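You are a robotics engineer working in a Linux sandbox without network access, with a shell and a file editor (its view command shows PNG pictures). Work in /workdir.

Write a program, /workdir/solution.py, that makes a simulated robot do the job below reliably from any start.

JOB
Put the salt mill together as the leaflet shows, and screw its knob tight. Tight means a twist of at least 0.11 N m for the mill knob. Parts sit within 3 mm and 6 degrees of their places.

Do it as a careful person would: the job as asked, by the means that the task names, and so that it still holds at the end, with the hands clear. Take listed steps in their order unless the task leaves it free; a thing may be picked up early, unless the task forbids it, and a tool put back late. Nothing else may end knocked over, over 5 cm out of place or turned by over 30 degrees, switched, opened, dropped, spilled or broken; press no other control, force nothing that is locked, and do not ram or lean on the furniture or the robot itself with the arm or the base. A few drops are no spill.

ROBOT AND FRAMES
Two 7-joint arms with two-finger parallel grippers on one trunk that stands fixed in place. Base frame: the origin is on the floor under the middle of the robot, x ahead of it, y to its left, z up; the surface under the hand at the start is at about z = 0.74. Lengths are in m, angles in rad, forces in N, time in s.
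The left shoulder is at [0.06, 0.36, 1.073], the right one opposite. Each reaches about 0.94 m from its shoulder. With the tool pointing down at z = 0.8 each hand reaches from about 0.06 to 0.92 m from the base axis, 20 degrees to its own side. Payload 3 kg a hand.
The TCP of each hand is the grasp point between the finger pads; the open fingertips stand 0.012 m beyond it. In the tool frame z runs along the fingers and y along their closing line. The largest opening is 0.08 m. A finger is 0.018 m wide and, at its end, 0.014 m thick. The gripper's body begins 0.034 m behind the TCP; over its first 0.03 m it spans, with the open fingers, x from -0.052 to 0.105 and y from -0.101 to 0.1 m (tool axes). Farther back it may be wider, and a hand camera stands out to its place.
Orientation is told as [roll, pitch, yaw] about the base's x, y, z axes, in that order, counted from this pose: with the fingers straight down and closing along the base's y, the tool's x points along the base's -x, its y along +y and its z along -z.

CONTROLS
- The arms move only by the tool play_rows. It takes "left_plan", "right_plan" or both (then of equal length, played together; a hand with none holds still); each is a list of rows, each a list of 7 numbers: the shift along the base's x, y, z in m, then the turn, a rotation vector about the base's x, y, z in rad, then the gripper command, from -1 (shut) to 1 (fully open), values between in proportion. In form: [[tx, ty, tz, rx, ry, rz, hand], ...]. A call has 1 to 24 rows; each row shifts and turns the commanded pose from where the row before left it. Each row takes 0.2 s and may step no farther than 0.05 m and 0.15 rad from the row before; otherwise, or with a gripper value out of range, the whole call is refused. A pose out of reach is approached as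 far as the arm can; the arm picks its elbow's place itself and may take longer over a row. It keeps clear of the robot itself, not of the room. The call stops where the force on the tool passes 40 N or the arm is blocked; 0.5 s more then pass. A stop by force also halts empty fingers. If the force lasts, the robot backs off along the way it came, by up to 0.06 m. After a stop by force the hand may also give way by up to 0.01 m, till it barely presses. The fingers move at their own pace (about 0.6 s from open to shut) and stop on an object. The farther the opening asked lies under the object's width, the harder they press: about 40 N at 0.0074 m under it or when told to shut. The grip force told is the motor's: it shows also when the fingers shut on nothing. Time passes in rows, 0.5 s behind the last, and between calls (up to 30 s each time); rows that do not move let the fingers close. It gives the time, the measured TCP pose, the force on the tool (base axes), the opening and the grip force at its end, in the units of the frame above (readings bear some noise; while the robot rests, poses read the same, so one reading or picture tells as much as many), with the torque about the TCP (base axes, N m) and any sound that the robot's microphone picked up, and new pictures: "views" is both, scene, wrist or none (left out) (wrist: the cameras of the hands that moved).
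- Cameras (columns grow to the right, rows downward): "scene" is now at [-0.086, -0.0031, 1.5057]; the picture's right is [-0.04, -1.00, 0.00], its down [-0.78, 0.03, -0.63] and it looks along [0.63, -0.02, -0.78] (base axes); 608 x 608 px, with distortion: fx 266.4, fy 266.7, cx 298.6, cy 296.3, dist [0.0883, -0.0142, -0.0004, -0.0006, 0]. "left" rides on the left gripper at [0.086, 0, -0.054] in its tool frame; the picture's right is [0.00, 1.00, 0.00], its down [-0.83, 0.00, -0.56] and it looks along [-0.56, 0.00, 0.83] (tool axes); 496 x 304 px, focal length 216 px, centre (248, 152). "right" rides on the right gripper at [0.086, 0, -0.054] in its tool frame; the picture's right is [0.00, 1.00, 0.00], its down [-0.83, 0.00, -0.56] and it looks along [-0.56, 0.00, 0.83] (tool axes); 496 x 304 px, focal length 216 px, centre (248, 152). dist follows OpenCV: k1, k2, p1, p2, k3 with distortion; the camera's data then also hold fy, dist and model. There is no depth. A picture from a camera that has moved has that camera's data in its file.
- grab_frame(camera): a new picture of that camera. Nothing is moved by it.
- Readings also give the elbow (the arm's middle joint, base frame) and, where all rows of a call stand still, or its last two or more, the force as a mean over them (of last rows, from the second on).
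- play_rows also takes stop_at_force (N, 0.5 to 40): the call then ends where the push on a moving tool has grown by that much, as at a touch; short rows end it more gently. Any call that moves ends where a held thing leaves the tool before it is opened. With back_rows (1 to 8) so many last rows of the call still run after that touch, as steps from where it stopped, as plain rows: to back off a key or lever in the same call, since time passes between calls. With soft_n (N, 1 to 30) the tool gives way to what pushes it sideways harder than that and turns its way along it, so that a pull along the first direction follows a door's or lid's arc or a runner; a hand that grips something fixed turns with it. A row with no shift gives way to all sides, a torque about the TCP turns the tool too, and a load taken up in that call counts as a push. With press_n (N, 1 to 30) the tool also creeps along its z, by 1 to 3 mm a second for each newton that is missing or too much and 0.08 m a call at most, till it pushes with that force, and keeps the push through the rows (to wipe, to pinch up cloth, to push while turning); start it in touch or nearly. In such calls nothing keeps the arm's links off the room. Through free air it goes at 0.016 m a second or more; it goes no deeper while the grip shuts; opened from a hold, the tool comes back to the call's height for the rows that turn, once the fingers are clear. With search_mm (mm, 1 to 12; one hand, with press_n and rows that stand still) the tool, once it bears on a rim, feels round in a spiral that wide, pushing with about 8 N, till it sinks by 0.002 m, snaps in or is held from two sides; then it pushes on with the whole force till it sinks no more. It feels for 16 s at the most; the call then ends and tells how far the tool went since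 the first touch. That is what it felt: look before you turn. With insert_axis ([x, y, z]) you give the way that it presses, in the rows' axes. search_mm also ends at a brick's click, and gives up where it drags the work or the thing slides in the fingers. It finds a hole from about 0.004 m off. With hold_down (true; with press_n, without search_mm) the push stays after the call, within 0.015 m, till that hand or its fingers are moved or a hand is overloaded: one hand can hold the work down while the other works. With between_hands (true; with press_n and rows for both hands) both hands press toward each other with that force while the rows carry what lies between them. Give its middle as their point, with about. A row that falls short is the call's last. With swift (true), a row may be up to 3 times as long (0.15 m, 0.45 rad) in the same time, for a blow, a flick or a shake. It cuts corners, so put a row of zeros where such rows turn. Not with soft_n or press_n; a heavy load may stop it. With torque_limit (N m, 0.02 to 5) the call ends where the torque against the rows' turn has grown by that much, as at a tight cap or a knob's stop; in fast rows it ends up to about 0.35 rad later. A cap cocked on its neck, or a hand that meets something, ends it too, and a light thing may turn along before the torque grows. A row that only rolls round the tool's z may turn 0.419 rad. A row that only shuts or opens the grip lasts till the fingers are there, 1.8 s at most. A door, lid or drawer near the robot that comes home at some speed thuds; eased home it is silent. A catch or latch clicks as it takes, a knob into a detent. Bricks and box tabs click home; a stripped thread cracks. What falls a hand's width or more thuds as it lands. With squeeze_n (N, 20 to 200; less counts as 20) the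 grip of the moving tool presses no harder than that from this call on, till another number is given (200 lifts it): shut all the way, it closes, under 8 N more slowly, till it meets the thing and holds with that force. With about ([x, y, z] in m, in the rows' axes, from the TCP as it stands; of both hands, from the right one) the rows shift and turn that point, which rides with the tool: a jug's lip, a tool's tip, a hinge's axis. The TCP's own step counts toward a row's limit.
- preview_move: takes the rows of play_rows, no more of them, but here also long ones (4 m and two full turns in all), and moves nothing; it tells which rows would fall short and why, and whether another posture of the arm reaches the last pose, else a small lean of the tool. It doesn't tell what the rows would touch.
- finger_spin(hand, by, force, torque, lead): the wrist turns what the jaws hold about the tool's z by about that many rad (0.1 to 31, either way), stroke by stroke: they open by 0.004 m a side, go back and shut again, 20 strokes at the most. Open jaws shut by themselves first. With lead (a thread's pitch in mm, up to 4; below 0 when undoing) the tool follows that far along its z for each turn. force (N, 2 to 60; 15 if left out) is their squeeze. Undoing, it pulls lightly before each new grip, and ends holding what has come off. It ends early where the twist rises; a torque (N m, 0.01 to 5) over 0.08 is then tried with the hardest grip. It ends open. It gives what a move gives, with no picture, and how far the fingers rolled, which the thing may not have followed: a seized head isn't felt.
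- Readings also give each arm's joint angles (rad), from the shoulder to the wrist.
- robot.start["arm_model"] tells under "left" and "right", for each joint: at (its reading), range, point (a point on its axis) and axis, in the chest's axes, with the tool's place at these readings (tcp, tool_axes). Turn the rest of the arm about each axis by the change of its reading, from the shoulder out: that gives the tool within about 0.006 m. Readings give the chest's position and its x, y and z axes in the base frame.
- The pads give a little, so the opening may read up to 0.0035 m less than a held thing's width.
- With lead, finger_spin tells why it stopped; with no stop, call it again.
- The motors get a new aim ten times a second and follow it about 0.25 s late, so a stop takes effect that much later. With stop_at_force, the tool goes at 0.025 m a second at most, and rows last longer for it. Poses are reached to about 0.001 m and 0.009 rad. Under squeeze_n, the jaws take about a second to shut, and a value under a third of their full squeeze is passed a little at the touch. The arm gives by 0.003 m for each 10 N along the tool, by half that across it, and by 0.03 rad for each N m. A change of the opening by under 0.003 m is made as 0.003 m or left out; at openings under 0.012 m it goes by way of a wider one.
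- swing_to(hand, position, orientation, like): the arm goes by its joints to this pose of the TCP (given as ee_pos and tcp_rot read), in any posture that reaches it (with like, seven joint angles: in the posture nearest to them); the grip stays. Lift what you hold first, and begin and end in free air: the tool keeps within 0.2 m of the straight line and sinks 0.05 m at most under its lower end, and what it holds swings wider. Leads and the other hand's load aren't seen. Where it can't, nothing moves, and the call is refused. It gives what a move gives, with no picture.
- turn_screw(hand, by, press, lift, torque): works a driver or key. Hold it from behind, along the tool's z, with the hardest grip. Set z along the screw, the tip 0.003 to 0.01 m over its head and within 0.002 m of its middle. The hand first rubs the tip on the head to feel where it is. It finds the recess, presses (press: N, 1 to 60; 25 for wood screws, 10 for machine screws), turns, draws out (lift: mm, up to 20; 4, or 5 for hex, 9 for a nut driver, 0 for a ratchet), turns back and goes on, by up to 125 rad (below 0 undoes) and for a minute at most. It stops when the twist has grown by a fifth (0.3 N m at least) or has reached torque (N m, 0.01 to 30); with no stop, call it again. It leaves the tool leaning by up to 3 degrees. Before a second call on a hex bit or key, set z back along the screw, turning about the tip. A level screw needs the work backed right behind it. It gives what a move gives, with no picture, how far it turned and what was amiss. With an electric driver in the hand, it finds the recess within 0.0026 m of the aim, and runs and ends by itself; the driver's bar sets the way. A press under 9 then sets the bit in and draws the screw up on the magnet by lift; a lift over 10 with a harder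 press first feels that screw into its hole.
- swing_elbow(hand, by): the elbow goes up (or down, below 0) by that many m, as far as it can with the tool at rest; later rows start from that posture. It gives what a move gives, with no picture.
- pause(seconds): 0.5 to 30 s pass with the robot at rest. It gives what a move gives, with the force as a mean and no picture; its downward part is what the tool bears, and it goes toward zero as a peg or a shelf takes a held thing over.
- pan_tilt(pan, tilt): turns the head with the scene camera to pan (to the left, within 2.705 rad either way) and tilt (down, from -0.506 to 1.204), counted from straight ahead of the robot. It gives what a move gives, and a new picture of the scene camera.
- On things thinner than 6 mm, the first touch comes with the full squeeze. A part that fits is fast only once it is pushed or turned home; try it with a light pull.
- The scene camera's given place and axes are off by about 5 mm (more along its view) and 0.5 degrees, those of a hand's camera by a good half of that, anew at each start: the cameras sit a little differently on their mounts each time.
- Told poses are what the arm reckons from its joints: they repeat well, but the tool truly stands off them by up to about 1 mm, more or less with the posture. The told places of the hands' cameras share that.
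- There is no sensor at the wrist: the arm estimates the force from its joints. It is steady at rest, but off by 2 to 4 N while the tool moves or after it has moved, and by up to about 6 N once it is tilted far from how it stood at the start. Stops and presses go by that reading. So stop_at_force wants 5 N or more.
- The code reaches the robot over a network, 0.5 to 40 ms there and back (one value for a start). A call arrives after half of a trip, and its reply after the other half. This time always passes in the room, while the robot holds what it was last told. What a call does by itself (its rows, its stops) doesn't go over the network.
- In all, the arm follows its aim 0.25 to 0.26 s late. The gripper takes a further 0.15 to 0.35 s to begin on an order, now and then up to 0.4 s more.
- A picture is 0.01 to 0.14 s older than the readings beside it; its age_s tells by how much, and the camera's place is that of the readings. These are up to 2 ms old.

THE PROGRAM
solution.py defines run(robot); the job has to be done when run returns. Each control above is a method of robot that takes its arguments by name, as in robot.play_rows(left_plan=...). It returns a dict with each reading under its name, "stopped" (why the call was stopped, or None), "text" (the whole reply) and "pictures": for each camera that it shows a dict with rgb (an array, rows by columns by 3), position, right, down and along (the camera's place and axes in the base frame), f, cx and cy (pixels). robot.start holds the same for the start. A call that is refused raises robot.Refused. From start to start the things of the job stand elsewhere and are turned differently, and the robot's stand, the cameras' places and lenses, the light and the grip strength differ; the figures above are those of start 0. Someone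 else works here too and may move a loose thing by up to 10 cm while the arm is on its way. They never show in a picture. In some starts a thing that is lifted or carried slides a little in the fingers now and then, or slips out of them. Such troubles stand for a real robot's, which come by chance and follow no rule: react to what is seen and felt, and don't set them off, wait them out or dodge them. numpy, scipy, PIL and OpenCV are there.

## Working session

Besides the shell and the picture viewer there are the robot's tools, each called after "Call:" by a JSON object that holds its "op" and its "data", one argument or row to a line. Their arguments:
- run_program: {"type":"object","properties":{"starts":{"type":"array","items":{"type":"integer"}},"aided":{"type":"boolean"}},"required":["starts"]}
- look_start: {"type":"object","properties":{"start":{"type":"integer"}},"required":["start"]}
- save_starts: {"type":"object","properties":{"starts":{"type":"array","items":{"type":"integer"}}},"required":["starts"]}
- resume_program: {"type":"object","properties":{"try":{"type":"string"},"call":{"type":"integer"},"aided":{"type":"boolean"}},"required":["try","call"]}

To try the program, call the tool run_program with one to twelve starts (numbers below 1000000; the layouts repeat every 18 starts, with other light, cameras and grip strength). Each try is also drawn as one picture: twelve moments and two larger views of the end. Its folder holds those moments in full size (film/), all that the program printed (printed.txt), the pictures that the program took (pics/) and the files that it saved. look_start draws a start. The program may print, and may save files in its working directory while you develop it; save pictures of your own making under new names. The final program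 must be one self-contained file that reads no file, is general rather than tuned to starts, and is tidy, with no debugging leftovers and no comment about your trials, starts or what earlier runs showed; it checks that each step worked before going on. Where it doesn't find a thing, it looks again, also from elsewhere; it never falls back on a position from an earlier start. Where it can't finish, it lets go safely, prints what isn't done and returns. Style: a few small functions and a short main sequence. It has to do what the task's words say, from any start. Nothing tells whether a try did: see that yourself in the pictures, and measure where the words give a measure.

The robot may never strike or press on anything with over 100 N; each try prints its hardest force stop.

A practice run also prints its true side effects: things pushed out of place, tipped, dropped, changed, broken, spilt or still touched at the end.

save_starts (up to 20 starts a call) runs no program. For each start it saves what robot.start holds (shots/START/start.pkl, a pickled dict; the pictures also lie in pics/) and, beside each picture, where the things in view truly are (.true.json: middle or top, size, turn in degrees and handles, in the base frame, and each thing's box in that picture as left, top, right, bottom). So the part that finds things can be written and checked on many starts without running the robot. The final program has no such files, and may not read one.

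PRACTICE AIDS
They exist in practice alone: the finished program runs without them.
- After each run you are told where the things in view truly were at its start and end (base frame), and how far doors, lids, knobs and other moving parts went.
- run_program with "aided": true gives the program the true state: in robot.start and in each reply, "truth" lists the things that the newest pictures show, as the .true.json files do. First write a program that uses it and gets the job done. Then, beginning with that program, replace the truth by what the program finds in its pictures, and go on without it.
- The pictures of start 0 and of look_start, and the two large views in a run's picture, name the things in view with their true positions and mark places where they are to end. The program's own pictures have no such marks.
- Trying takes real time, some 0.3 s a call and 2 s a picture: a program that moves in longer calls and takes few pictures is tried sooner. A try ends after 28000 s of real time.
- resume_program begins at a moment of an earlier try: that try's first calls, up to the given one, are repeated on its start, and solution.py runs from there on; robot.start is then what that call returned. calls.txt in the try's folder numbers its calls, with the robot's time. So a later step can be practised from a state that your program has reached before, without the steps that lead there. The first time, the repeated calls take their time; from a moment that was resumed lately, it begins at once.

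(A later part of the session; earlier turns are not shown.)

View /workdir/v/a.png

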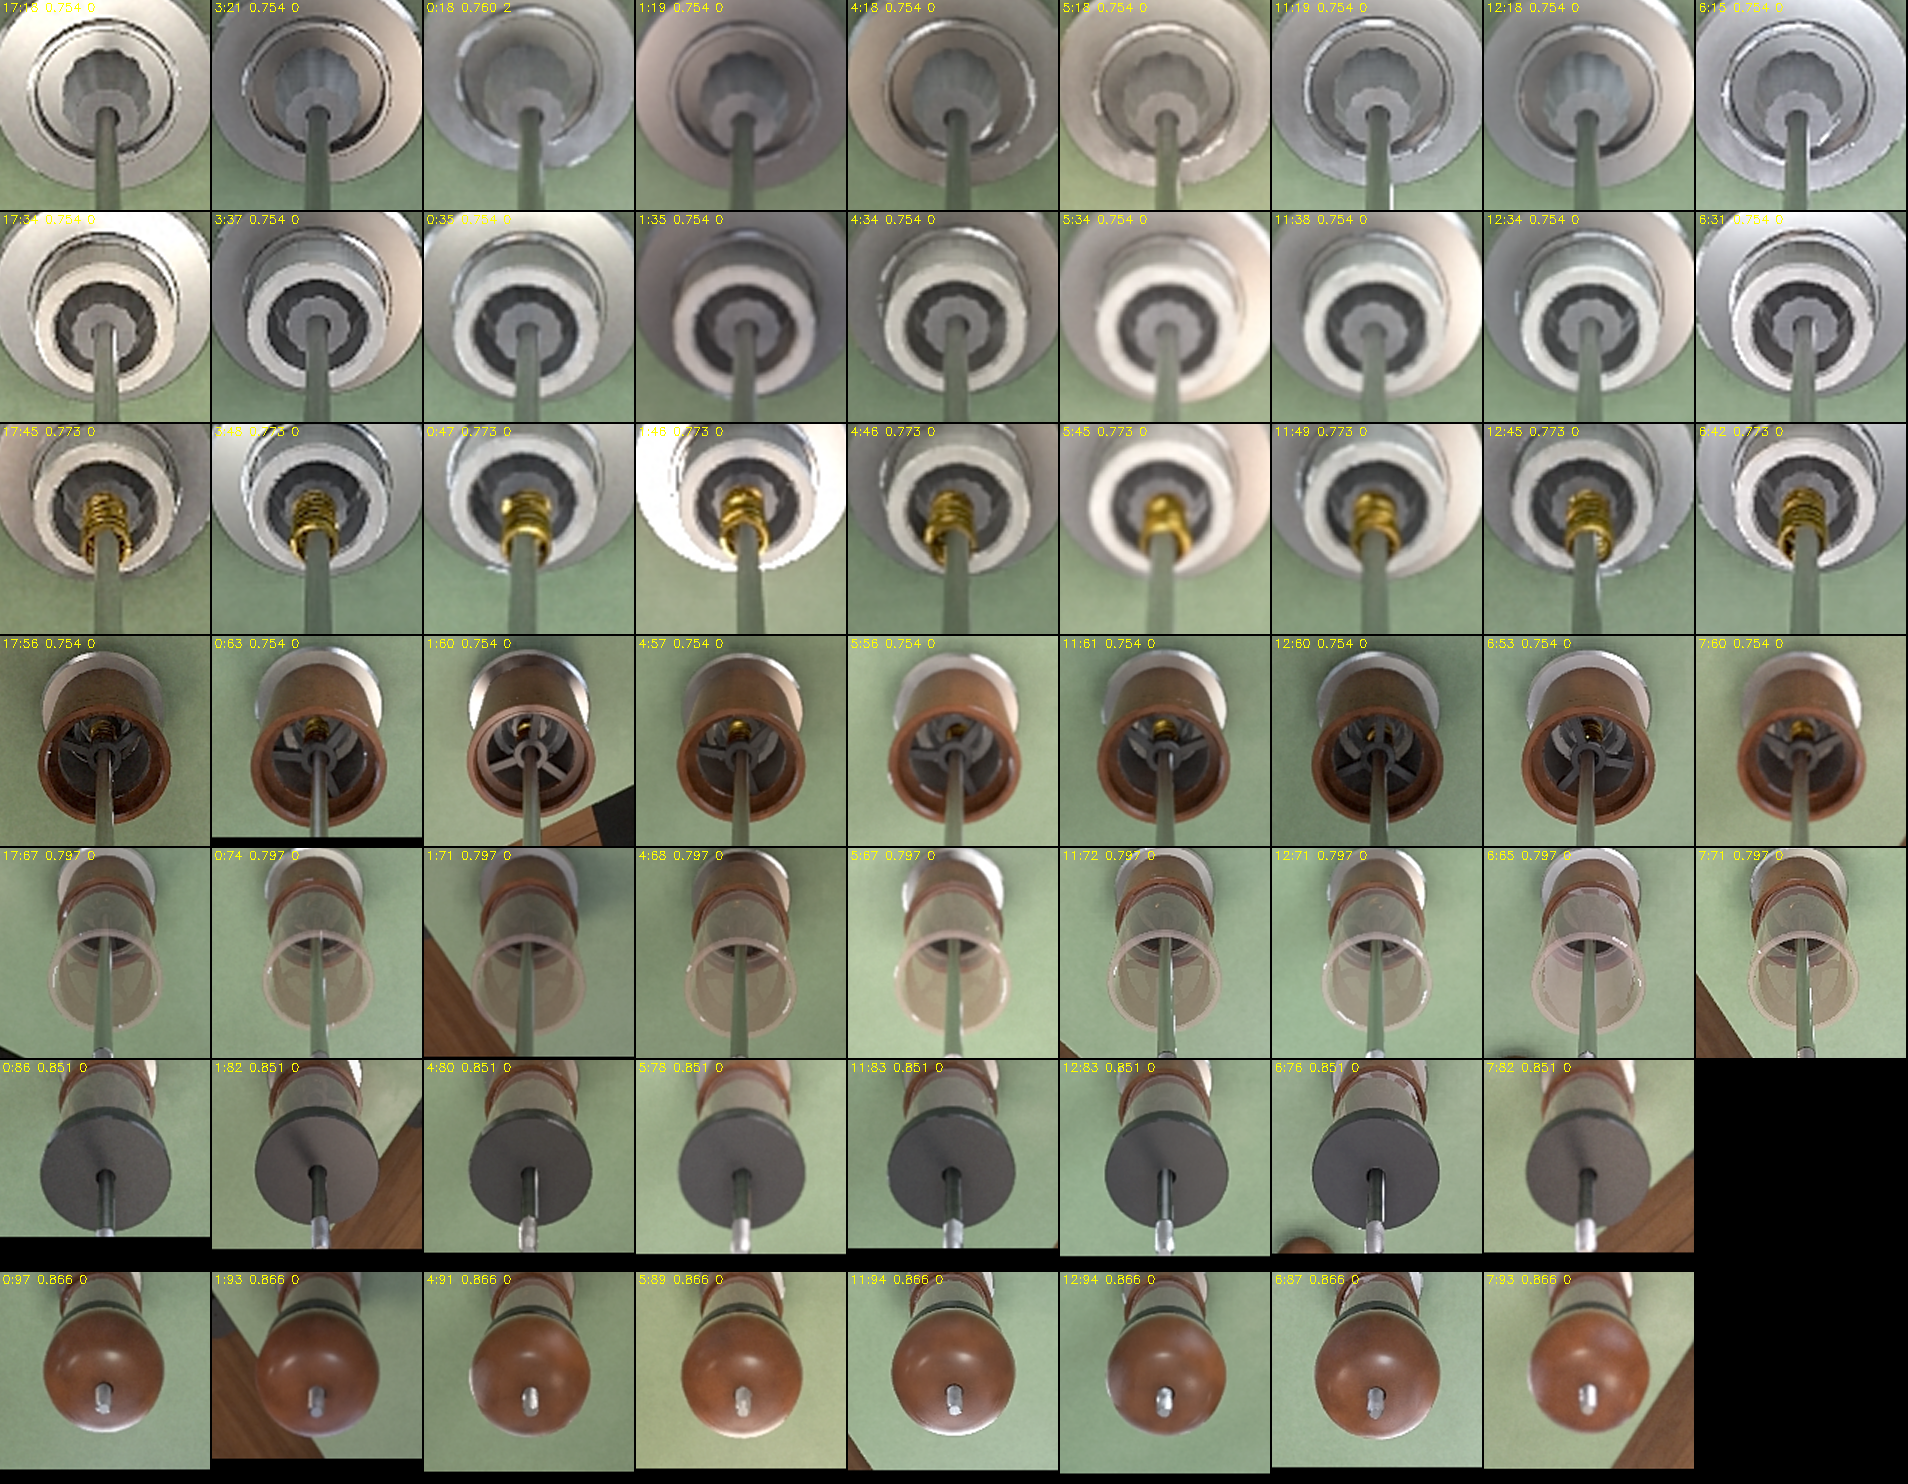

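```bash
cd /workdir && cat build.sh && cat src/a_head.py src/b_arm.py
```

```text
#!/bin/sh
# ./build.sh dev -> with logging ; ./build.sh -> final
cd /workdir
cat src/a_head.py src/b_arm.py src/c_plan.py src/d1_view.py src/d2_find.py src/e_job.py > solution.py
[ "$1" = dev ] && cat src/z_dev.py >> solution.py
python -c "import solution"
"""Assemble the salt mill on its shaft, in the leaflet's order, and screw its knob tight."""
import itertools
import math
from collections import namedtuple
from functools import partial

import cv2
import numpy as np
from scipy.optimize import least_squares
from scipy.spatial.distance import cdist
from scipy.spatial.transform import Rotation

TABLE = 0.74
TIP = TABLE + 0.163            # top of the shaft
UP = np.array([0.0, 0.0, 1.0])
LEAN = math.radians(45)        # leaning so, the hand passes the shaft and its camera looks down on it
LOWEST = 0.813                 # leaning so, the camera stays just over the shaft's tip
CLEAR = 0.985                  # height at which the hand and its load pass over the mill

# Outer radius, height, width between the jaws, height of the TCP over the underside when held,
# and height of the underside over the table when fitted. Listed in the leaflet's order.
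Part = namedtuple("Part", "radius height width grasp seat")
PARTS = {
    "foot": Part(0.0370, 0.014, 0.006, 0.139, 0.0),
    "cone": Part(0.0130, 0.019, 0.026, 0.017, 0.014),
    "ring": Part(0.0200, 0.020, 0.040, 0.017, 0.014),
    "spring": Part(0.0063, 0.019, 0.013, 0.017, 0.033),
    "housing": Part(0.0285, 0.050, 0.057, 0.046, 0.014),
    "barrel": Part(0.0240, 0.060, 0.048, 0.050, 0.057),
    "plate": Part(0.0265, 0.015, 0.053, 0.017, 0.111),
    "head": Part(0.0290, 0.026, 0.058, 0.017, 0.126),
    "knob": Part(0.0130, 0.018, 0.026, 0.015, 0.152),
}


class Trouble(Exception):
    """A step can't be finished."""


# ---------------------------------------------------------------- arms

# Place of the TCP, heading of the tool's x (not wrapped; pi at the start) and lean, camera side up.
Pose = namedtuple("Pose", "p heading lean")


def flat(angle):
    return np.array([math.cos(angle), math.sin(angle), 0.0])


def wrap(angle):
    return (angle + math.pi) % (2 * math.pi) - math.pi


def at(xy, z):
    return np.array([xy[0], xy[1], z])


def level(pose, z):
    return pose._replace(p=at(pose.p, z))


def shifted(pose, ahead, left=0.0):
    return pose._replace(p=pose.p + ahead * flat(pose.heading) + left * flat(pose.heading + math.pi / 2))


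def tool_axes(pose):
    x = math.cos(pose.lean) * flat(pose.heading) + math.sin(pose.lean) * UP
    z = math.sin(pose.lean) * flat(pose.heading) - math.cos(pose.lean) * UP
    return np.column_stack([x, np.cross(z, x), z])


def along(poses, step, turn):
    """The straight way through some poses, cut into pieces of at most step and turn."""
    way = poses[:1]
    for a, b in zip(poses, poses[1:]):
        angle = math.hypot(b.heading - a.heading, b.lean - a.lean)
        n = math.ceil(max(np.linalg.norm(b.p - a.p) / step, angle / turn, 0.5))
        way += [Pose(*(u + (v - u) * k / n for u, v in zip(a, b))) for k in range(1, n + 1)]
    return way


class Chain:
    """The kinematics of one arm."""

    def __init__(self, model, chest):
        self.zero = np.array(model["at"])
        self.low, self.high = np.array(model["range"]).T
        self.axes = np.array(model["axis"])
        self.axes /= np.linalg.norm(self.axes, axis=1)[:, None]
        self.points = np.array(model["point"]) + chest
        self.tcp = np.array(model["tcp"]) + chest
        self.tool = Rotation.from_matrix(np.array(model["tool_axes"]).T).as_matrix()

    def forward(self, q):
        """The TCP, the tool's axes, and a point and the axis of each joint."""
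        turns = Rotation.from_rotvec(self.axes * (q - self.zero)[:, None]).as_matrix()
        rot, shift, points, axes = np.eye(3), np.zeros(3), np.empty((7, 3)), np.empty((7, 3))
        for i in range(7):
            points[i], axes[i] = rot @ self.points[i] + shift, rot @ self.axes[i]
            rot = rot @ turns[i]
            shift = points[i] - rot @ self.points[i]
        return rot @ self.tcp + shift, rot @ self.tool, points, axes

    def inverse(self, pose, q):
        """Joint angles near q that reach the pose well within their ranges, or None."""
        goal = tool_axes(pose)
        for _ in range(30):
            tcp, tool, points, axes = self.forward(q)
            error = np.r_[pose.p - tcp, 0.3 * Rotation.from_matrix(goal @ tool.T).as_rotvec()]
            jac = np.vstack([np.cross(axes, tcp - points).T, 0.3 * axes.T])
            inv = jac.T @ np.linalg.inv(jac @ jac.T + 1e-4 * np.eye(6))
            ease = -0.3 * ((2 * q - self.low - self.high) / (self.high - self.low)) ** 7
            ease[2] -= 0.2 * q[2]
            step = inv @ error + ease - inv @ (jac @ ease)
            q = np.clip(q + step * min(1.0, 0.3 / np.abs(step).max()), self.low, self.high)
            if np.linalg.norm(error) < 1e-3:
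                return q if self.margin(q) > 0.05 else None
        return None

    def margin(self, q):
        """How far the nearest joint is from its end; a stretched elbow or wrist counts as one."""
        return min(np.minimum(q - self.low, self.high - q).min(), q[3] - 0.45, q[5] - 0.05)


class Arm:
    """One arm with its gripper and camera."""

    def __init__(self, robot, side):
        self.robot, self.side = robot, side
        self.chain = Chain(robot.start["arm_model"][side], np.array(robot.start["chest position"]))
        self.shoulder = self.chain.points[0]
        self.sign = math.copysign(1, self.shoulder[1])
        self.home = Pose(np.array([0.33, 0.62 * self.sign, 1.1]), math.pi + 0.7 * self.sign, 0.0)
        self.reply = robot.start
        self.heading, self.grip = math.pi, 1.0
        self.load = None       # name of the part in the jaws
        self.mounts = []       # measures of how far the camera sits off its told place

    def read(self, name):
        return np.array(self.reply[f"{self.side}_{name}"])

    @property
    def axes(self):
        return Rotation.from_euler("xyz", self.read("tcp_rot")).as_matrix() @ np.diag([-1.0, 1.0, -1.0])

    @property
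    def pose(self):
        x, y, z = self.axes.T
        heading = self.heading + wrap(math.atan2(y[0], -y[1]) - self.heading)
        return Pose(self.read("ee_pos"), heading, math.atan2(x[2], -z[2]))

    @property
    def width(self):
        return float(self.read("width"))

    def bearing(self, xy):
        return math.atan2(xy[1] - self.shoulder[1], xy[0] - self.shoulder[0])

    def drawn_in(self, pose):
        """The pose at a reach where the hand can turn every way."""
        return pose._replace(p=at(self.shoulder + 0.55 * flat(self.bearing(pose.p)), pose.p[2]))

    def play(self, rows, **options):
        self.reply = self.robot.play_rows(**{f"{self.side}_plan": rows}, **options)
        return self.reply["stopped"]

    def move(self, *goals, step=0.04, turn=0.12, **options):
        """Go straight from pose to pose. Returns whether the hand got there."""
        poses = along([self.pose, *goals], step, turn)
        axes = [self.axes] + [tool_axes(pose) for pose in poses[1:]]
        rows = [[*(b.p - a.p).tolist(), *Rotation.from_matrix(v @ u.T).as_rotvec().tolist(), self.grip]
                for a, b, u, v in zip(poses, poses[1:], axes, axes[1:])]
        for first in range(0, len(rows), 24):
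            stopped = self.play(rows[first:first + 24], **options)
            self.heading = poses[min(first + 12, len(rows))].heading
            self.heading = self.pose.heading
            if stopped:
                return False
        return self.is_at(goals[-1], 0.01)

    def is_at(self, goal, tolerance):
        turned = Rotation.from_matrix(self.axes @ tool_axes(goal).T).magnitude()
        return np.linalg.norm(self.pose.p - goal.p) < tolerance and turned < 15 * tolerance

    def settle(self, goal):
        """Go to a nearby pose and trim away what is left of the error."""
        for _ in range(4):
            if self.is_at(goal, 0.0004) or not self.move(goal, step=0.015, turn=0.06):
                break
        return self.is_at(goal, 0.002)

    def lower(self, goal):
        """Go slowly, and stop at a touch. Returns whether the hand got there untouched."""
        return self.move(goal, step=0.005, stop_at_force=6)

    def rise(self):
        if self.pose.p[2] < CLEAR - 0.002:
            self.move(level(self.pose, CLEAR), step=0.03)

    def jaws(self, width, **options):
        self.grip = min(1.0, max(-1.0, width / 0.04 - 1))
        self.play([[0.0] * 6 + [self.grip]], **options)

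    def wait(self, seconds=0.5):
        self.reply = self.robot.pause(seconds=seconds)



    def holds(self):
        width = PARTS[self.load].width if self.load else math.nan
        return 0.88 * width - 0.002 < self.width < width + 0.001

    def look(self):
        """A new picture. With the jaws wide open it also serves to measure the camera's place."""
        self.wait()
        view = View(self.robot.grab_frame(camera=self.side)["pictures"][self.side])
        if self.width > 0.0798:
            error, share = mount_error(view, self.pose.p, self.axes)
            self.mounts += [error] * int(share > 0.8)
        if not self.mounts:
            raise Trouble(f"the {self.side} camera doesn't make out its fingers")
        view.position += np.median(self.mounts, axis=0) @ view.axes
        return view
```

```bash
cd /workdir && cat src/c_plan.py src/d1_view.py
```

```text
# ---------------------------------------------------------------- clearance and planning

# The hand as balls (x, y, z, radius in mm, tool frame): body, side block, camera and wrist.
HAND = 1e-3 * np.array(
    [(0, y, z, 24) for y in range(-80, 81, 20) for z in (-58, -80, -95)]
    + [(-42, y, z, 14) for y in (-8, 8) for z in (-56, -75)]
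    + [(35, 0, -92, 7), (50, 0, -86, 7), (65, 0, -81, 7), (91, 0, -68, 19)]
    + [(0, 0, z, 47) for z in (-140, -175, -215, -255)] + [(-25, y, -140, 32) for y in (-60, 60)])
FINGER = 1e-3 * np.array([(0, 7, 2, 11), (0, 14, -15, 12), (0, 18, -30, 13)])
CARD_WIDTH, CARD_DEPTH, CARD_HEIGHT = 0.42, 0.19, 0.265

Way = namedtuple("Way", "gap margin")
Stance = namedtuple("Stance", "arm pose")


def balls(arm, pose, q, opening):
    """The fingers, the hand and the forearm as balls in the base frame."""
    finger = FINGER + [0, opening / 2, 0, 0]
    hand = np.vstack([finger, finger * [1, -1, 1, 1], HAND])
    joints = arm.chain.forward(q)[2]
    forearm = np.linspace(joints[3], joints[4], 7)
    centres = np.vstack([hand[:, :3] @ tool_axes(pose).T + pose.p, forearm])
    return centres, np.r_[hand[:, 3], np.full(7, 0.065)]


def resting(arm):
    """The whole arm at its home as balls, with the room that the robot keeps round them."""
    q = posture(arm, arm.home)
    centres, radii = balls(arm, arm.home, q, 0.08)
    upper = np.linspace(arm.shoulder, arm.chain.forward(q)[2][3], 5)
    column = np.linspace(arm.shoulder, at(arm.shoulder, TABLE), 5)
    return np.vstack([centres, upper, column]), np.r_[radii, np.full(10, 0.1)] + 0.03


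class Bench:
    """The arms, and where things stand: the loose parts, the foot with what is on it, the leaflet."""

    def __init__(self, robot):
        self.arms = [Arm(robot, "left"), Arm(robot, "right")]
        self.resting = {arm: resting(arm) for arm in self.arms}
        self.places, self.built = {}, []
        self.card = None       # middle of the leaflet's lower edge, and the heading it leans in
        self.front = None      # x of the table's front edge
        self.latest, self.failed = None, []    # the stance in use, and those that led to trouble

    def other(self, arm):
        return self.arms[arm is self.arms[0]]

    def profiles(self):
        """The profile of each thing that stands on the table; the foot's takes in what is built on it."""
        profiles = {name: LOOKS[name].profile for name in PARTS if name not in self.built}
        profiles["foot"] = profiles["foot"] + [(radius, z + 1e3 * PARTS[name].seat) for name in self.built
                                               for radius, z in LOOKS[name].profile if radius > 20]
        return profiles

    def posts(self, skip):
        """Upright cylinders (x, y, radius, top) that stand in for the parts."""
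        posts = []
        for name, xy in self.places.items():
            if name not in skip:
                stack = [(PARTS[name].radius, PARTS[name].height)]
                if name == "foot":
                    stack += [(PARTS[n].radius, PARTS[n].seat + PARTS[n].height) for n in self.built]
                    stack.append((0.003, TIP - TABLE))
                posts += [(*xy, radius, TABLE + top) for radius, top in stack]
        return np.array(posts).reshape(-1, 4)

    def gaps(self, points, skip=()):
        """How far each point is from the nearest part or from the leaflet."""
        posts = self.posts(skip)
        out = np.linalg.norm(points[:, None, :2] - posts[:, :2], axis=2) - posts[:, 2]
        over = points[:, None, 2] - posts[:, 3]
        gaps = np.hypot(np.maximum(out, 0), np.maximum(over, 0)).min(axis=1, initial=1.0)
        if self.card is None:
            return gaps
        rel = points - at(self.card, TABLE)
        back, side = rel @ flat(self.card[2]), rel @ flat(self.card[2] + math.pi / 2)
        front = (rel[:, 2] * CARD_DEPTH - back * CARD_HEIGHT) / math.hypot(CARD_DEPTH, CARD_HEIGHT)
        outside = np.maximum([front, np.abs(side) - CARD_WIDTH / 2, rel[:, 2] - CARD_HEIGHT], 0)
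        return np.minimum(gaps, np.maximum(np.hypot(*outside[:2]), outside[2]) - 0.008)

    def follow(self, arm, poses, q, opening, skip=()):
        """The least clearance and joint margin on the way through some poses; below 0 where it fails."""
        gap = margin = 1.0
        others, sizes = self.resting[self.other(arm)]
        for pose in along(poses, 0.03, 0.25):
            q = None if q is None else arm.chain.inverse(pose, q)
            if q is None:
                return Way(-1.0, -1.0)
            centres, radii = balls(arm, pose, q, opening)
            apart = np.minimum(self.gaps(centres, skip), (cdist(centres, others) - sizes).min(axis=1))
            gap = min(gap, (apart - radii).min())
            margin = min(margin, arm.chain.margin(q))
        return Way(gap, margin)

    def stance(self, arms, xy, leans, way, opening, skip):
        """The best arm and heading to work at a place, with the first of the leans that has room.
        The way is a list of (ahead, z, turn); the stance holds its first pose."""
        for lean in leans:
            found = []
            for arm, angle in itertools.product(arms, np.radians(np.arange(30, 331, 15))):
                heading = arm.bearing(xy) + angle
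                poses = [shifted(Pose(at(xy, z), heading + turn, lean), ahead) for ahead, z, turn in way]
                check = self.follow(arm, poses, posture(arm, poses[0]), opening, skip)
                if check.gap > 0.004 and check.margin > 0.2:
                    failures = sum(old.arm is arm and math.dist(old.pose.p, poses[0].p) < 0.08
                                   and abs(old.pose.heading - heading) < 0.4 for old in self.failed)
                    merit = min(check.gap, 0.03) / 0.03 + min(check.margin, 0.7) / 0.7 - failures
                    found.append((merit - 0.1 * abs(heading - arm.heading), Stance(arm, poses[0])))
            if found:
                self.latest = max(found, key=lambda pair: pair[0])[1]
                return self.latest
        raise Trouble(f"no hand has room to work at {np.round(xy, 2)}")

    def room(self, xy, name):
        """Free room for a part at a place on the table; none near its edge or where an arm reaches badly."""
        if xy[0] < self.front + 0.1 or max(math.dist(xy, arm.shoulder[:2]) for arm in self.arms) > 0.68:
            return 0.0
        room = self.gaps(at(xy, TABLE)[None], [name])[0]
        return room if name == "foot" else min(room, math.dist(xy, self.places["foot"]) - 0.08)

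    def free_place(self, name):
        """A roomy place in front of the robot to put a part."""
        return max(grid((0.36, 0.64, 0.02), (-0.24, 0.24, 0.03)),
                   key=lambda xy: min(self.room(xy, name), 0.13) - 0.2 * math.dist(xy, (0.47, 0)))


def posture(arm, pose):
    """The joint angles that the arm takes when it goes to a pose from its usual posture, or None."""
    if np.linalg.norm(pose.p - arm.shoulder) > 0.98:
        return None
    near = arm.drawn_in(pose)
    q = arm.chain.zero
    for step in along([Pose(near.p, math.pi + arm.bearing(pose.p), 0.0), near, pose], 0.15, 0.6):
        q = None if q is None else arm.chain.inverse(step, q)
    return q


def travel(bench, arm, goal):
    """Take the hand up, across and down to a pose over the parts, by a way that is clear."""
    arm.rise()
    here = arm.pose
    if arm.is_at(goal, 0.005):
        return
    ways = []
    for height in (CLEAR, 1.09):
        up, over = (level(pose, max(height, pose.p[2])) for pose in (here, goal))
        arc = [arm.drawn_in(pose) for pose in along([up, over], 0.15, 1.0)]
        for way in ([up, over, goal], [up, *arc, over, goal]):
            check = bench.follow(arm, [here, *way], arm.read("joint angles"), arm.width, ["foot"])
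            ways.append((min(check.gap / 0.02, check.margin / 0.2, 1.0), way))
    merit, way = max(ways, key=lambda pair: pair[0])
    if merit <= 0 or not arm.move(*way):
        raise Trouble(f"the {arm.side} hand doesn't get through: {arm.reply['stopped'] or 'no clear way'}")


def call_up(bench, arm, goal):
    """Send the other arm home, then this one to a pose."""
    travel(bench, bench.other(arm), bench.other(arm).home)
    travel(bench, arm, goal)




# ---------------------------------------------------------------- pictures

ROUND = np.array([flat(angle)[:2] for angle in np.linspace(0, 2 * math.pi, 48, endpoint=False)])


def sample(image, pixels):
    """The image's values at some pixels (an array of three dimensions); NaN outside it."""
    pieces = np.array_split(pixels.astype(np.float32), len(pixels) // 30000 + 1)
    return np.concatenate([cv2.remap(image, piece, None, cv2.INTER_LINEAR, borderValue=(math.nan,) * 3)
                           for piece in pieces])


def lathe(profile, base):
    """Points on a round body, from the (radius, height) of its circles in mm and the middle of its base."""
    return base + 1e-3 * np.vstack([np.c_[radius * ROUND, np.full(len(ROUND), z)] for radius, z in profile])


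class View:
    """A picture of a hand's camera, with its colours measured against the green table."""

    def __init__(self, picture):
        self.axes = np.array([picture[key] for key in ("right", "down", "along")])
        self.position = np.array(picture["position"])
        self.f, self.centre = picture["f"], np.array([picture["cx"], picture["cy"]]) - 0.5
        self.rgb = cv2.GaussianBlur(picture["rgb"].astype(np.float32), (0, 0), 0.7)
        red, green, blue = cv2.split(np.log(self.rgb + 10))
        colour = cv2.merge([red - green, blue - green, green])
        greenness = green - np.maximum(red, blue)
        table = np.median(colour[greenness > np.percentile(greenness, 80)], axis=0)
        for tolerance in (0.12, 0.08):
            bare = (np.linalg.norm((colour - table)[..., :2], axis=2) < tolerance).astype(np.float32)
            weight = cv2.blur(bare, (61, 61))[..., None]
            table = (cv2.blur(colour * bare[..., None], (61, 61)) + 0.02 * table) / (weight + 0.02)
        self.colour = colour - table       # redder, bluer and brighter than the table nearby
        self.solid = np.clip(np.linalg.norm(self.colour[..., :2], axis=2) / 0.1 - 0.5, 0, 1).astype(np.float32)

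    def project(self, points):
        seen = (points - self.position) @ self.axes.T
        return self.centre + self.f * seen[..., :2] / np.maximum(seen[..., 2:], 0.01)

    def at(self, image, points):
        return sample(image, self.project(points))

    def likeness(self, colour):
        """For each pixel, from 0 to 1, how well it lies in the ranges of a colour."""
        low, high = np.float32(colour).T
        off = np.maximum(low - self.colour, self.colour - high) / np.float32([0.06, 0.06, 0.25])
        return np.clip(1 - off, 0, 1).prod(axis=2)

    def outline(self, shape, base):
        """Points on a round body's outline and on the rim of its bore, and the way out of it in the picture."""
        body = lathe(shape.profile, base)
        points = body[np.argmax(ROUND @ self.project(body).T, axis=1)]
        if shape.bore is None:
            return points, ROUND
        rim = lathe([shape.bore], base)
        return np.vstack([points, rim[np.argmax(ROUND @ self.project(rim).T, axis=1)]]), np.vstack([ROUND, -ROUND])

    def search(self, inside, shape, base, shifts):
        """Of some shifts of a body, the one that lays its outline best along the borders of the map `inside`."""
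        points, normals = self.outline(shape, base)
        pixels = self.project(points + shifts[:, None])
        contrast = sample(inside, pixels - 1.5 * normals) - sample(inside, pixels + 2 * normals)
        return base + shifts[np.argmax(np.nan_to_num(np.clip(contrast, -0.7, 0.7)).mean(axis=1))]

    def edges(self, inside, pixels, normals, reach):
        """Seek along each normal where the map `inside` falls off: the pixels, and how sure each is."""
        steps = np.arange(-reach - 3, reach + 3.1, 0.25)
        grid = pixels[:, None] + steps[:, None] * normals[:, None]
        rgb, inside = sample(self.rgb, grid), sample(inside, grid)
        border = np.clip(np.nan_to_num(inside[:, 2:-22] - inside[:, 22:-2]), 0, 1)
        score = border * np.nan_to_num(np.linalg.norm(rgb[:, 9:-15] - rgb[:, 15:-9], axis=2))
        rows, best = np.arange(len(grid)), score.argmax(axis=1)
        return grid[rows, best + 12], border[rows, best]

    def fit(self, inside, trace, start, free, reach):
        """Move a model from start along the free axes till its outline, trace(place), lies on the picture's.
        Returns the place and the share of the outline that was found."""
        amounts = np.zeros(len(free))
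        for reach in (reach, reach / 2 + 1, 2.5, 2):
            points, normals = trace(start + amounts @ free)
            found, sure = self.edges(inside, self.project(points), normals, reach)
            misses = lambda more: ((self.project(points + 1e-3 * more @ free) - found) * normals).sum(axis=1)
            more = least_squares(lambda more: np.r_[sure * misses(more), 0.02 * more], 0 * amounts,
                                 loss="cauchy", f_scale=reach / 4).x
            amounts += 1e-3 * more
        self.dbg = (self.project(points + 1e-3 * more @ free), found, sure, misses(more))
        return start + amounts @ free, np.mean(sure * (np.abs(misses(more)) < 1.2))


# Where the black pad of a wide open finger meets its light shank: the ends of two edges (mm, tool frame).
PAD_EDGES = [((11, 48, -4.2), (11, 48, 6.8)), ((7, 48, -5.7), (-5, 48, -5.7))]


def mount_error(view, tcp, axes):
    """How far the camera sits off its told place, from where it sees the open fingers; and how sure."""
    points, outward = [], []
    for ends, side in itertools.product(PAD_EDGES, (1, -1)):
        points += list(1e-3 * np.linspace(*ends, 12) * [1, side, 1] @ axes.T + tcp)
        du, dv = np.diff(view.project(np.array(points[-2:])), axis=0)[0]
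        outward += [np.array([dv, -du]) / math.hypot(du, dv) * np.sign(dv) * side] * 12
    dark = -2 * view.colour[..., 2]
    shift, share = view.fit(dark, lambda shift: (np.array(points) + shift, np.array(outward)), np.zeros(3), np.eye(3), 22)
    return -view.axes @ shift, share
```

```bash
cd /workdir && cat src/d2_find.py
```

```text
# ---------------------------------------------------------------- finding things

# Ranges of redder, bluer and brighter than the table.
GREY = (0.08, 0.22), (0.14, 0.32)
BROWN = (0.22, 0.90), (-0.35, 0.17), (-1.5, 0.1)

# The circles (radius, height in mm) that make a part's outline, the rim of its bore, and its colour.
# Chrome flanks mirror the table and are left out.
Look = namedtuple("Look", "profile bore colour", defaults=(None, None))
LOOKS = {
    "foot": Look([(36.3, 11)]),
    "cone": Look([(13, 1.4), (9.7, 18.4)], (3.4, 18.2), (*GREY, (-0.5, 0.5))),
    "ring": Look([(19.6, 0.7), (20, 19)], (14.9, 17), (*GREY, (-0.2, 1.2))),
    "spring": Look([(6.1, 0), (6.3, 18.2)], None, ((0.08, 0.6), (-1.5, -0.1), (-1.2, 0.6))),
    "housing": Look([(28.6, 0.5), (28.6, 49)], (3.8, 40.3), BROWN),
    "barrel": Look([(23.3, 0.5), (23.8, 59.6)], (20.6, 3), ((0.07, 0.3), (0.0, 0.14), (-0.2, 0.3))),
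    "plate": Look([(21, 1), (26.3, 7), (26.6, 13.4)], (3.8, 14.6), (*GREY, (-1.6, -0.25))),
    "head": Look([(25, 1.5), (28, 12), (26.3, 17.3), (23.6, 22.2)], (3.7, 24.3), BROWN),
    "knob": Look([(12.9, 12.8), (10.4, 16.6)], None, (*GREY, (-0.5, 1.5))),
}
Sighting = namedtuple("Sighting", "xy score")
TAPER = Look([(2.6, -11), (2.1, 0)])       # the shiny end of the shaft


def grid(*spans):
    """All combinations of some ranges, each given as (first, last, step)."""
    axes = np.meshgrid(*(np.arange(first, last + step / 2, step) for first, last, step in spans))
    return np.column_stack([axis.ravel() for axis in axes])


def around(xy, reach, step):
    return grid(*((middle - reach, middle + reach, step) for middle in xy))


def circles(places, z, radius, count):
    """A level circle of points round each place."""
    ways = ROUND[::len(ROUND) // count]
    return np.dstack([places[:, None] + radius * ways, np.full((len(places), count), z)])


def outline_scores(view, like, profile, places):
    """For each place on the table, the share of a body's outline that has its colour within and table without."""
    radii, heights = 1e-3 * np.array(profile, float).T
    bases, ways = circles(places, TABLE, 0, 1), circles(np.zeros((1, 2)), 0, 1, 24)[0]
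    reach = ((bases[:, 0] - view.position) @ ways.T)[..., None] + radii
    widest = np.argmax(reach / np.maximum(view.position[2] - TABLE - heights, 0.01), axis=2)[..., None]
    rim = bases + radii[widest] * ways + heights[widest] * UP
    within = view.at(like, rim - np.clip(0.2 * radii.max(), 0.0025, 0.004) * ways)
    return np.nan_to_num(within * (1 - view.at(view.solid, rim + 0.004 * ways))).mean(axis=1)


def top_scores(view, like, name, places):
    """Tell look-alikes apart by their tops: the housing is open, the cone has a dark bore and the knob none."""
    top, light = TABLE + PARTS[name].height, view.colour[..., 2]
    if name in ("housing", "head"):
        closed = view.at(like, circles(places, top, 0.012, 12)).mean(axis=1)
        return np.clip(2 * closed - 0.5 if name == "head" else 1.8 - 1.5 * closed, 0, 1)
    if name in ("cone", "knob"):
        rim = np.percentile(view.at(light, circles(places, top, 0.007, 12)), 25, axis=1)
        bore = rim - view.at(light, circles(places, top, 0.0025 * (name == "knob"), 6)).min(axis=1)
        return np.clip(0.5 + 5 * bore if name == "cone" else 1 - 4 * bore, 0, 1)
    return 1.0


def rate(view, name, profile, places):
    """Those of the places where a part may stand, and from 0 to 1 how well it shows there."""
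    like = view.solid if name == "foot" else view.likeness(LOOKS[name].colour)
    radius, z = 1e-3 * np.array(profile[-1])
    near = view.at(cv2.dilate(like, np.ones((5, 5))), circles(places, TABLE + z, 0.85 * radius, 4))
    places = places[np.nansum(near, axis=1) > 2.5]
    if not len(places):
        return places, np.zeros(0)
    return places, np.nan_to_num(outline_scores(view, like, profile, places) * top_scores(view, like, name, places))


def find_parts(views, profiles, places):
    """Where each part shows best among its places, and how well. The clearest comes first and takes its spot."""
    sightings = []
    for view, name in itertools.product(views, profiles):
        rated = zip(*rate(view, name, profiles[name], places[name]))
        sightings += [(name, Sighting(xy, score)) for xy, score in rated if score > 0.5]
    found = {}
    for name, new in sorted(sightings, key=lambda pair: -pair[1].score):
        if name not in found and all(math.dist(new.xy, old.xy) > PARTS[name].radius + PARTS[other].radius - 0.006
                                     for other, old in found.items()):
            found[name] = new
    return found


def refine(view, profile, xy):
    """The exact place of a body that stands on the table near xy, or None."""
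    base, share = view.fit(view.solid, partial(view.outline, Look(profile)), at(xy, TABLE), np.eye(3)[:2], 5)
    return base[:2] if share > 0.4 else None


def find_tip(view, xy):
    """The exact place of the shaft's tip near xy, or None."""
    steel = view.likeness((*GREY, (-3, 3))) + view.colour[..., 2]
    tip = view.search(steel, TAPER, at(xy, TIP), grid((-0.004, 0.004, 0.0005), (-0.004, 0.004, 0.0005), (0, 0, 1)))
    tip, share = view.fit(steel, partial(view.outline, TAPER), tip, np.eye(3)[:2], 2)
    return tip[:2] if share > 0.3 else None


def find_held(view, name, pose):
    """From the TCP to the middle of the held part's underside, and the share of its outline that was found."""
    usual, trace = pose.p - PARTS[name].grasp * UP, partial(view.outline, LOOKS[name])
    shifts = grid((-0.016, 0.016, 0.0007), (-0.022, 0.012, 0.001)) @ [flat(pose.heading), UP]
    base, share = view.fit(view.solid, trace, view.search(view.solid, LOOKS[name], usual, shifts), np.eye(3), 3)
    level_base, level_share = view.fit(view.solid, trace, usual, np.eye(3)[:2], 4)
    if np.linalg.norm(base - usual) < 0.005 and np.linalg.norm(level_base - usual) < 0.0015:
        base, share = level_base, level_share
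    return base - pose.p, share


def find_seat(view, name, xy):
    """How far a part on the shaft is over its seat, or None."""
    look = LOOKS[name] if name == "ring" else LOOKS[name]._replace(bore=None)
    inside = view.likeness(look.colour) if name in ("ring", "spring") else view.solid
    seat = at(xy, TABLE + PARTS[name].seat)
    base = view.search(inside, look, seat, grid((0, 0, 1), (0, 0, 1), (-0.004, 0.05, 0.001)))
    base, share = view.fit(inside, partial(view.outline, look), base, UP[None], 3)
    return base[2] - seat[2] if share > 0.15 else None


def find_card(views):
    """The middle of the leaflet's lower edge and the heading that it leans in, or None."""
    across = np.linspace(-0.5, 0.5, 13)[1:-1] * CARD_WIDTH
    edge = [(0, side, 0, -1, 0) for side in across]
    edge += [(rise * CARD_DEPTH, out * CARD_WIDTH / 2, rise * CARD_HEIGHT, 0, out) for rise in (0.03, 0.1, 0.17) for out in (1, -1)]
    back, side, z, out_back, out_side = np.array(edge).T

    def solid(view, cards, margin):
        x, y, cos, sin = (column[:, None] for column in (*cards.T[:2], np.cos(cards[:, 2]), np.sin(cards[:, 2])))
        b, s = back + margin * out_back, side + margin * out_side
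        return view.at(view.solid, np.dstack([x + b * cos - s * sin, y + b * sin + s * cos, 0 * b + 0 * x + TABLE + z]))

    cards = grid((0.6, 1.05, 0.015), (-0.45, 0.45, 0.02), (-0.42, 0.42, 0.07))
    for margin in (0.02, 0.008, 0.004):
        steps = [solid(view, cards, -margin) * (1 - solid(view, cards, margin)) for view in views]
        scores = np.nan_to_num(steps).mean(axis=(0, 2))
        card = cards[scores.argmax()]
        cards = card + margin * grid((-1, 1, 0.2), (-1, 1, 0.2), (-4, 4, 0.8))
    return card if scores.max() > 0.25 else None


def find_front(views):
    """The x from which on the table is seen bare in front of the robot."""
    xs = np.arange(0.15, 0.6, 0.005)
    points = np.array([[(x, y, TABLE) for y in np.linspace(-0.2, 0.2, 21)] for x in xs])
    bare = np.nanmean(np.hstack([1 - view.at(view.solid, points) for view in views]), axis=1)
    return xs[np.argmax(bare > 0.6)]
```

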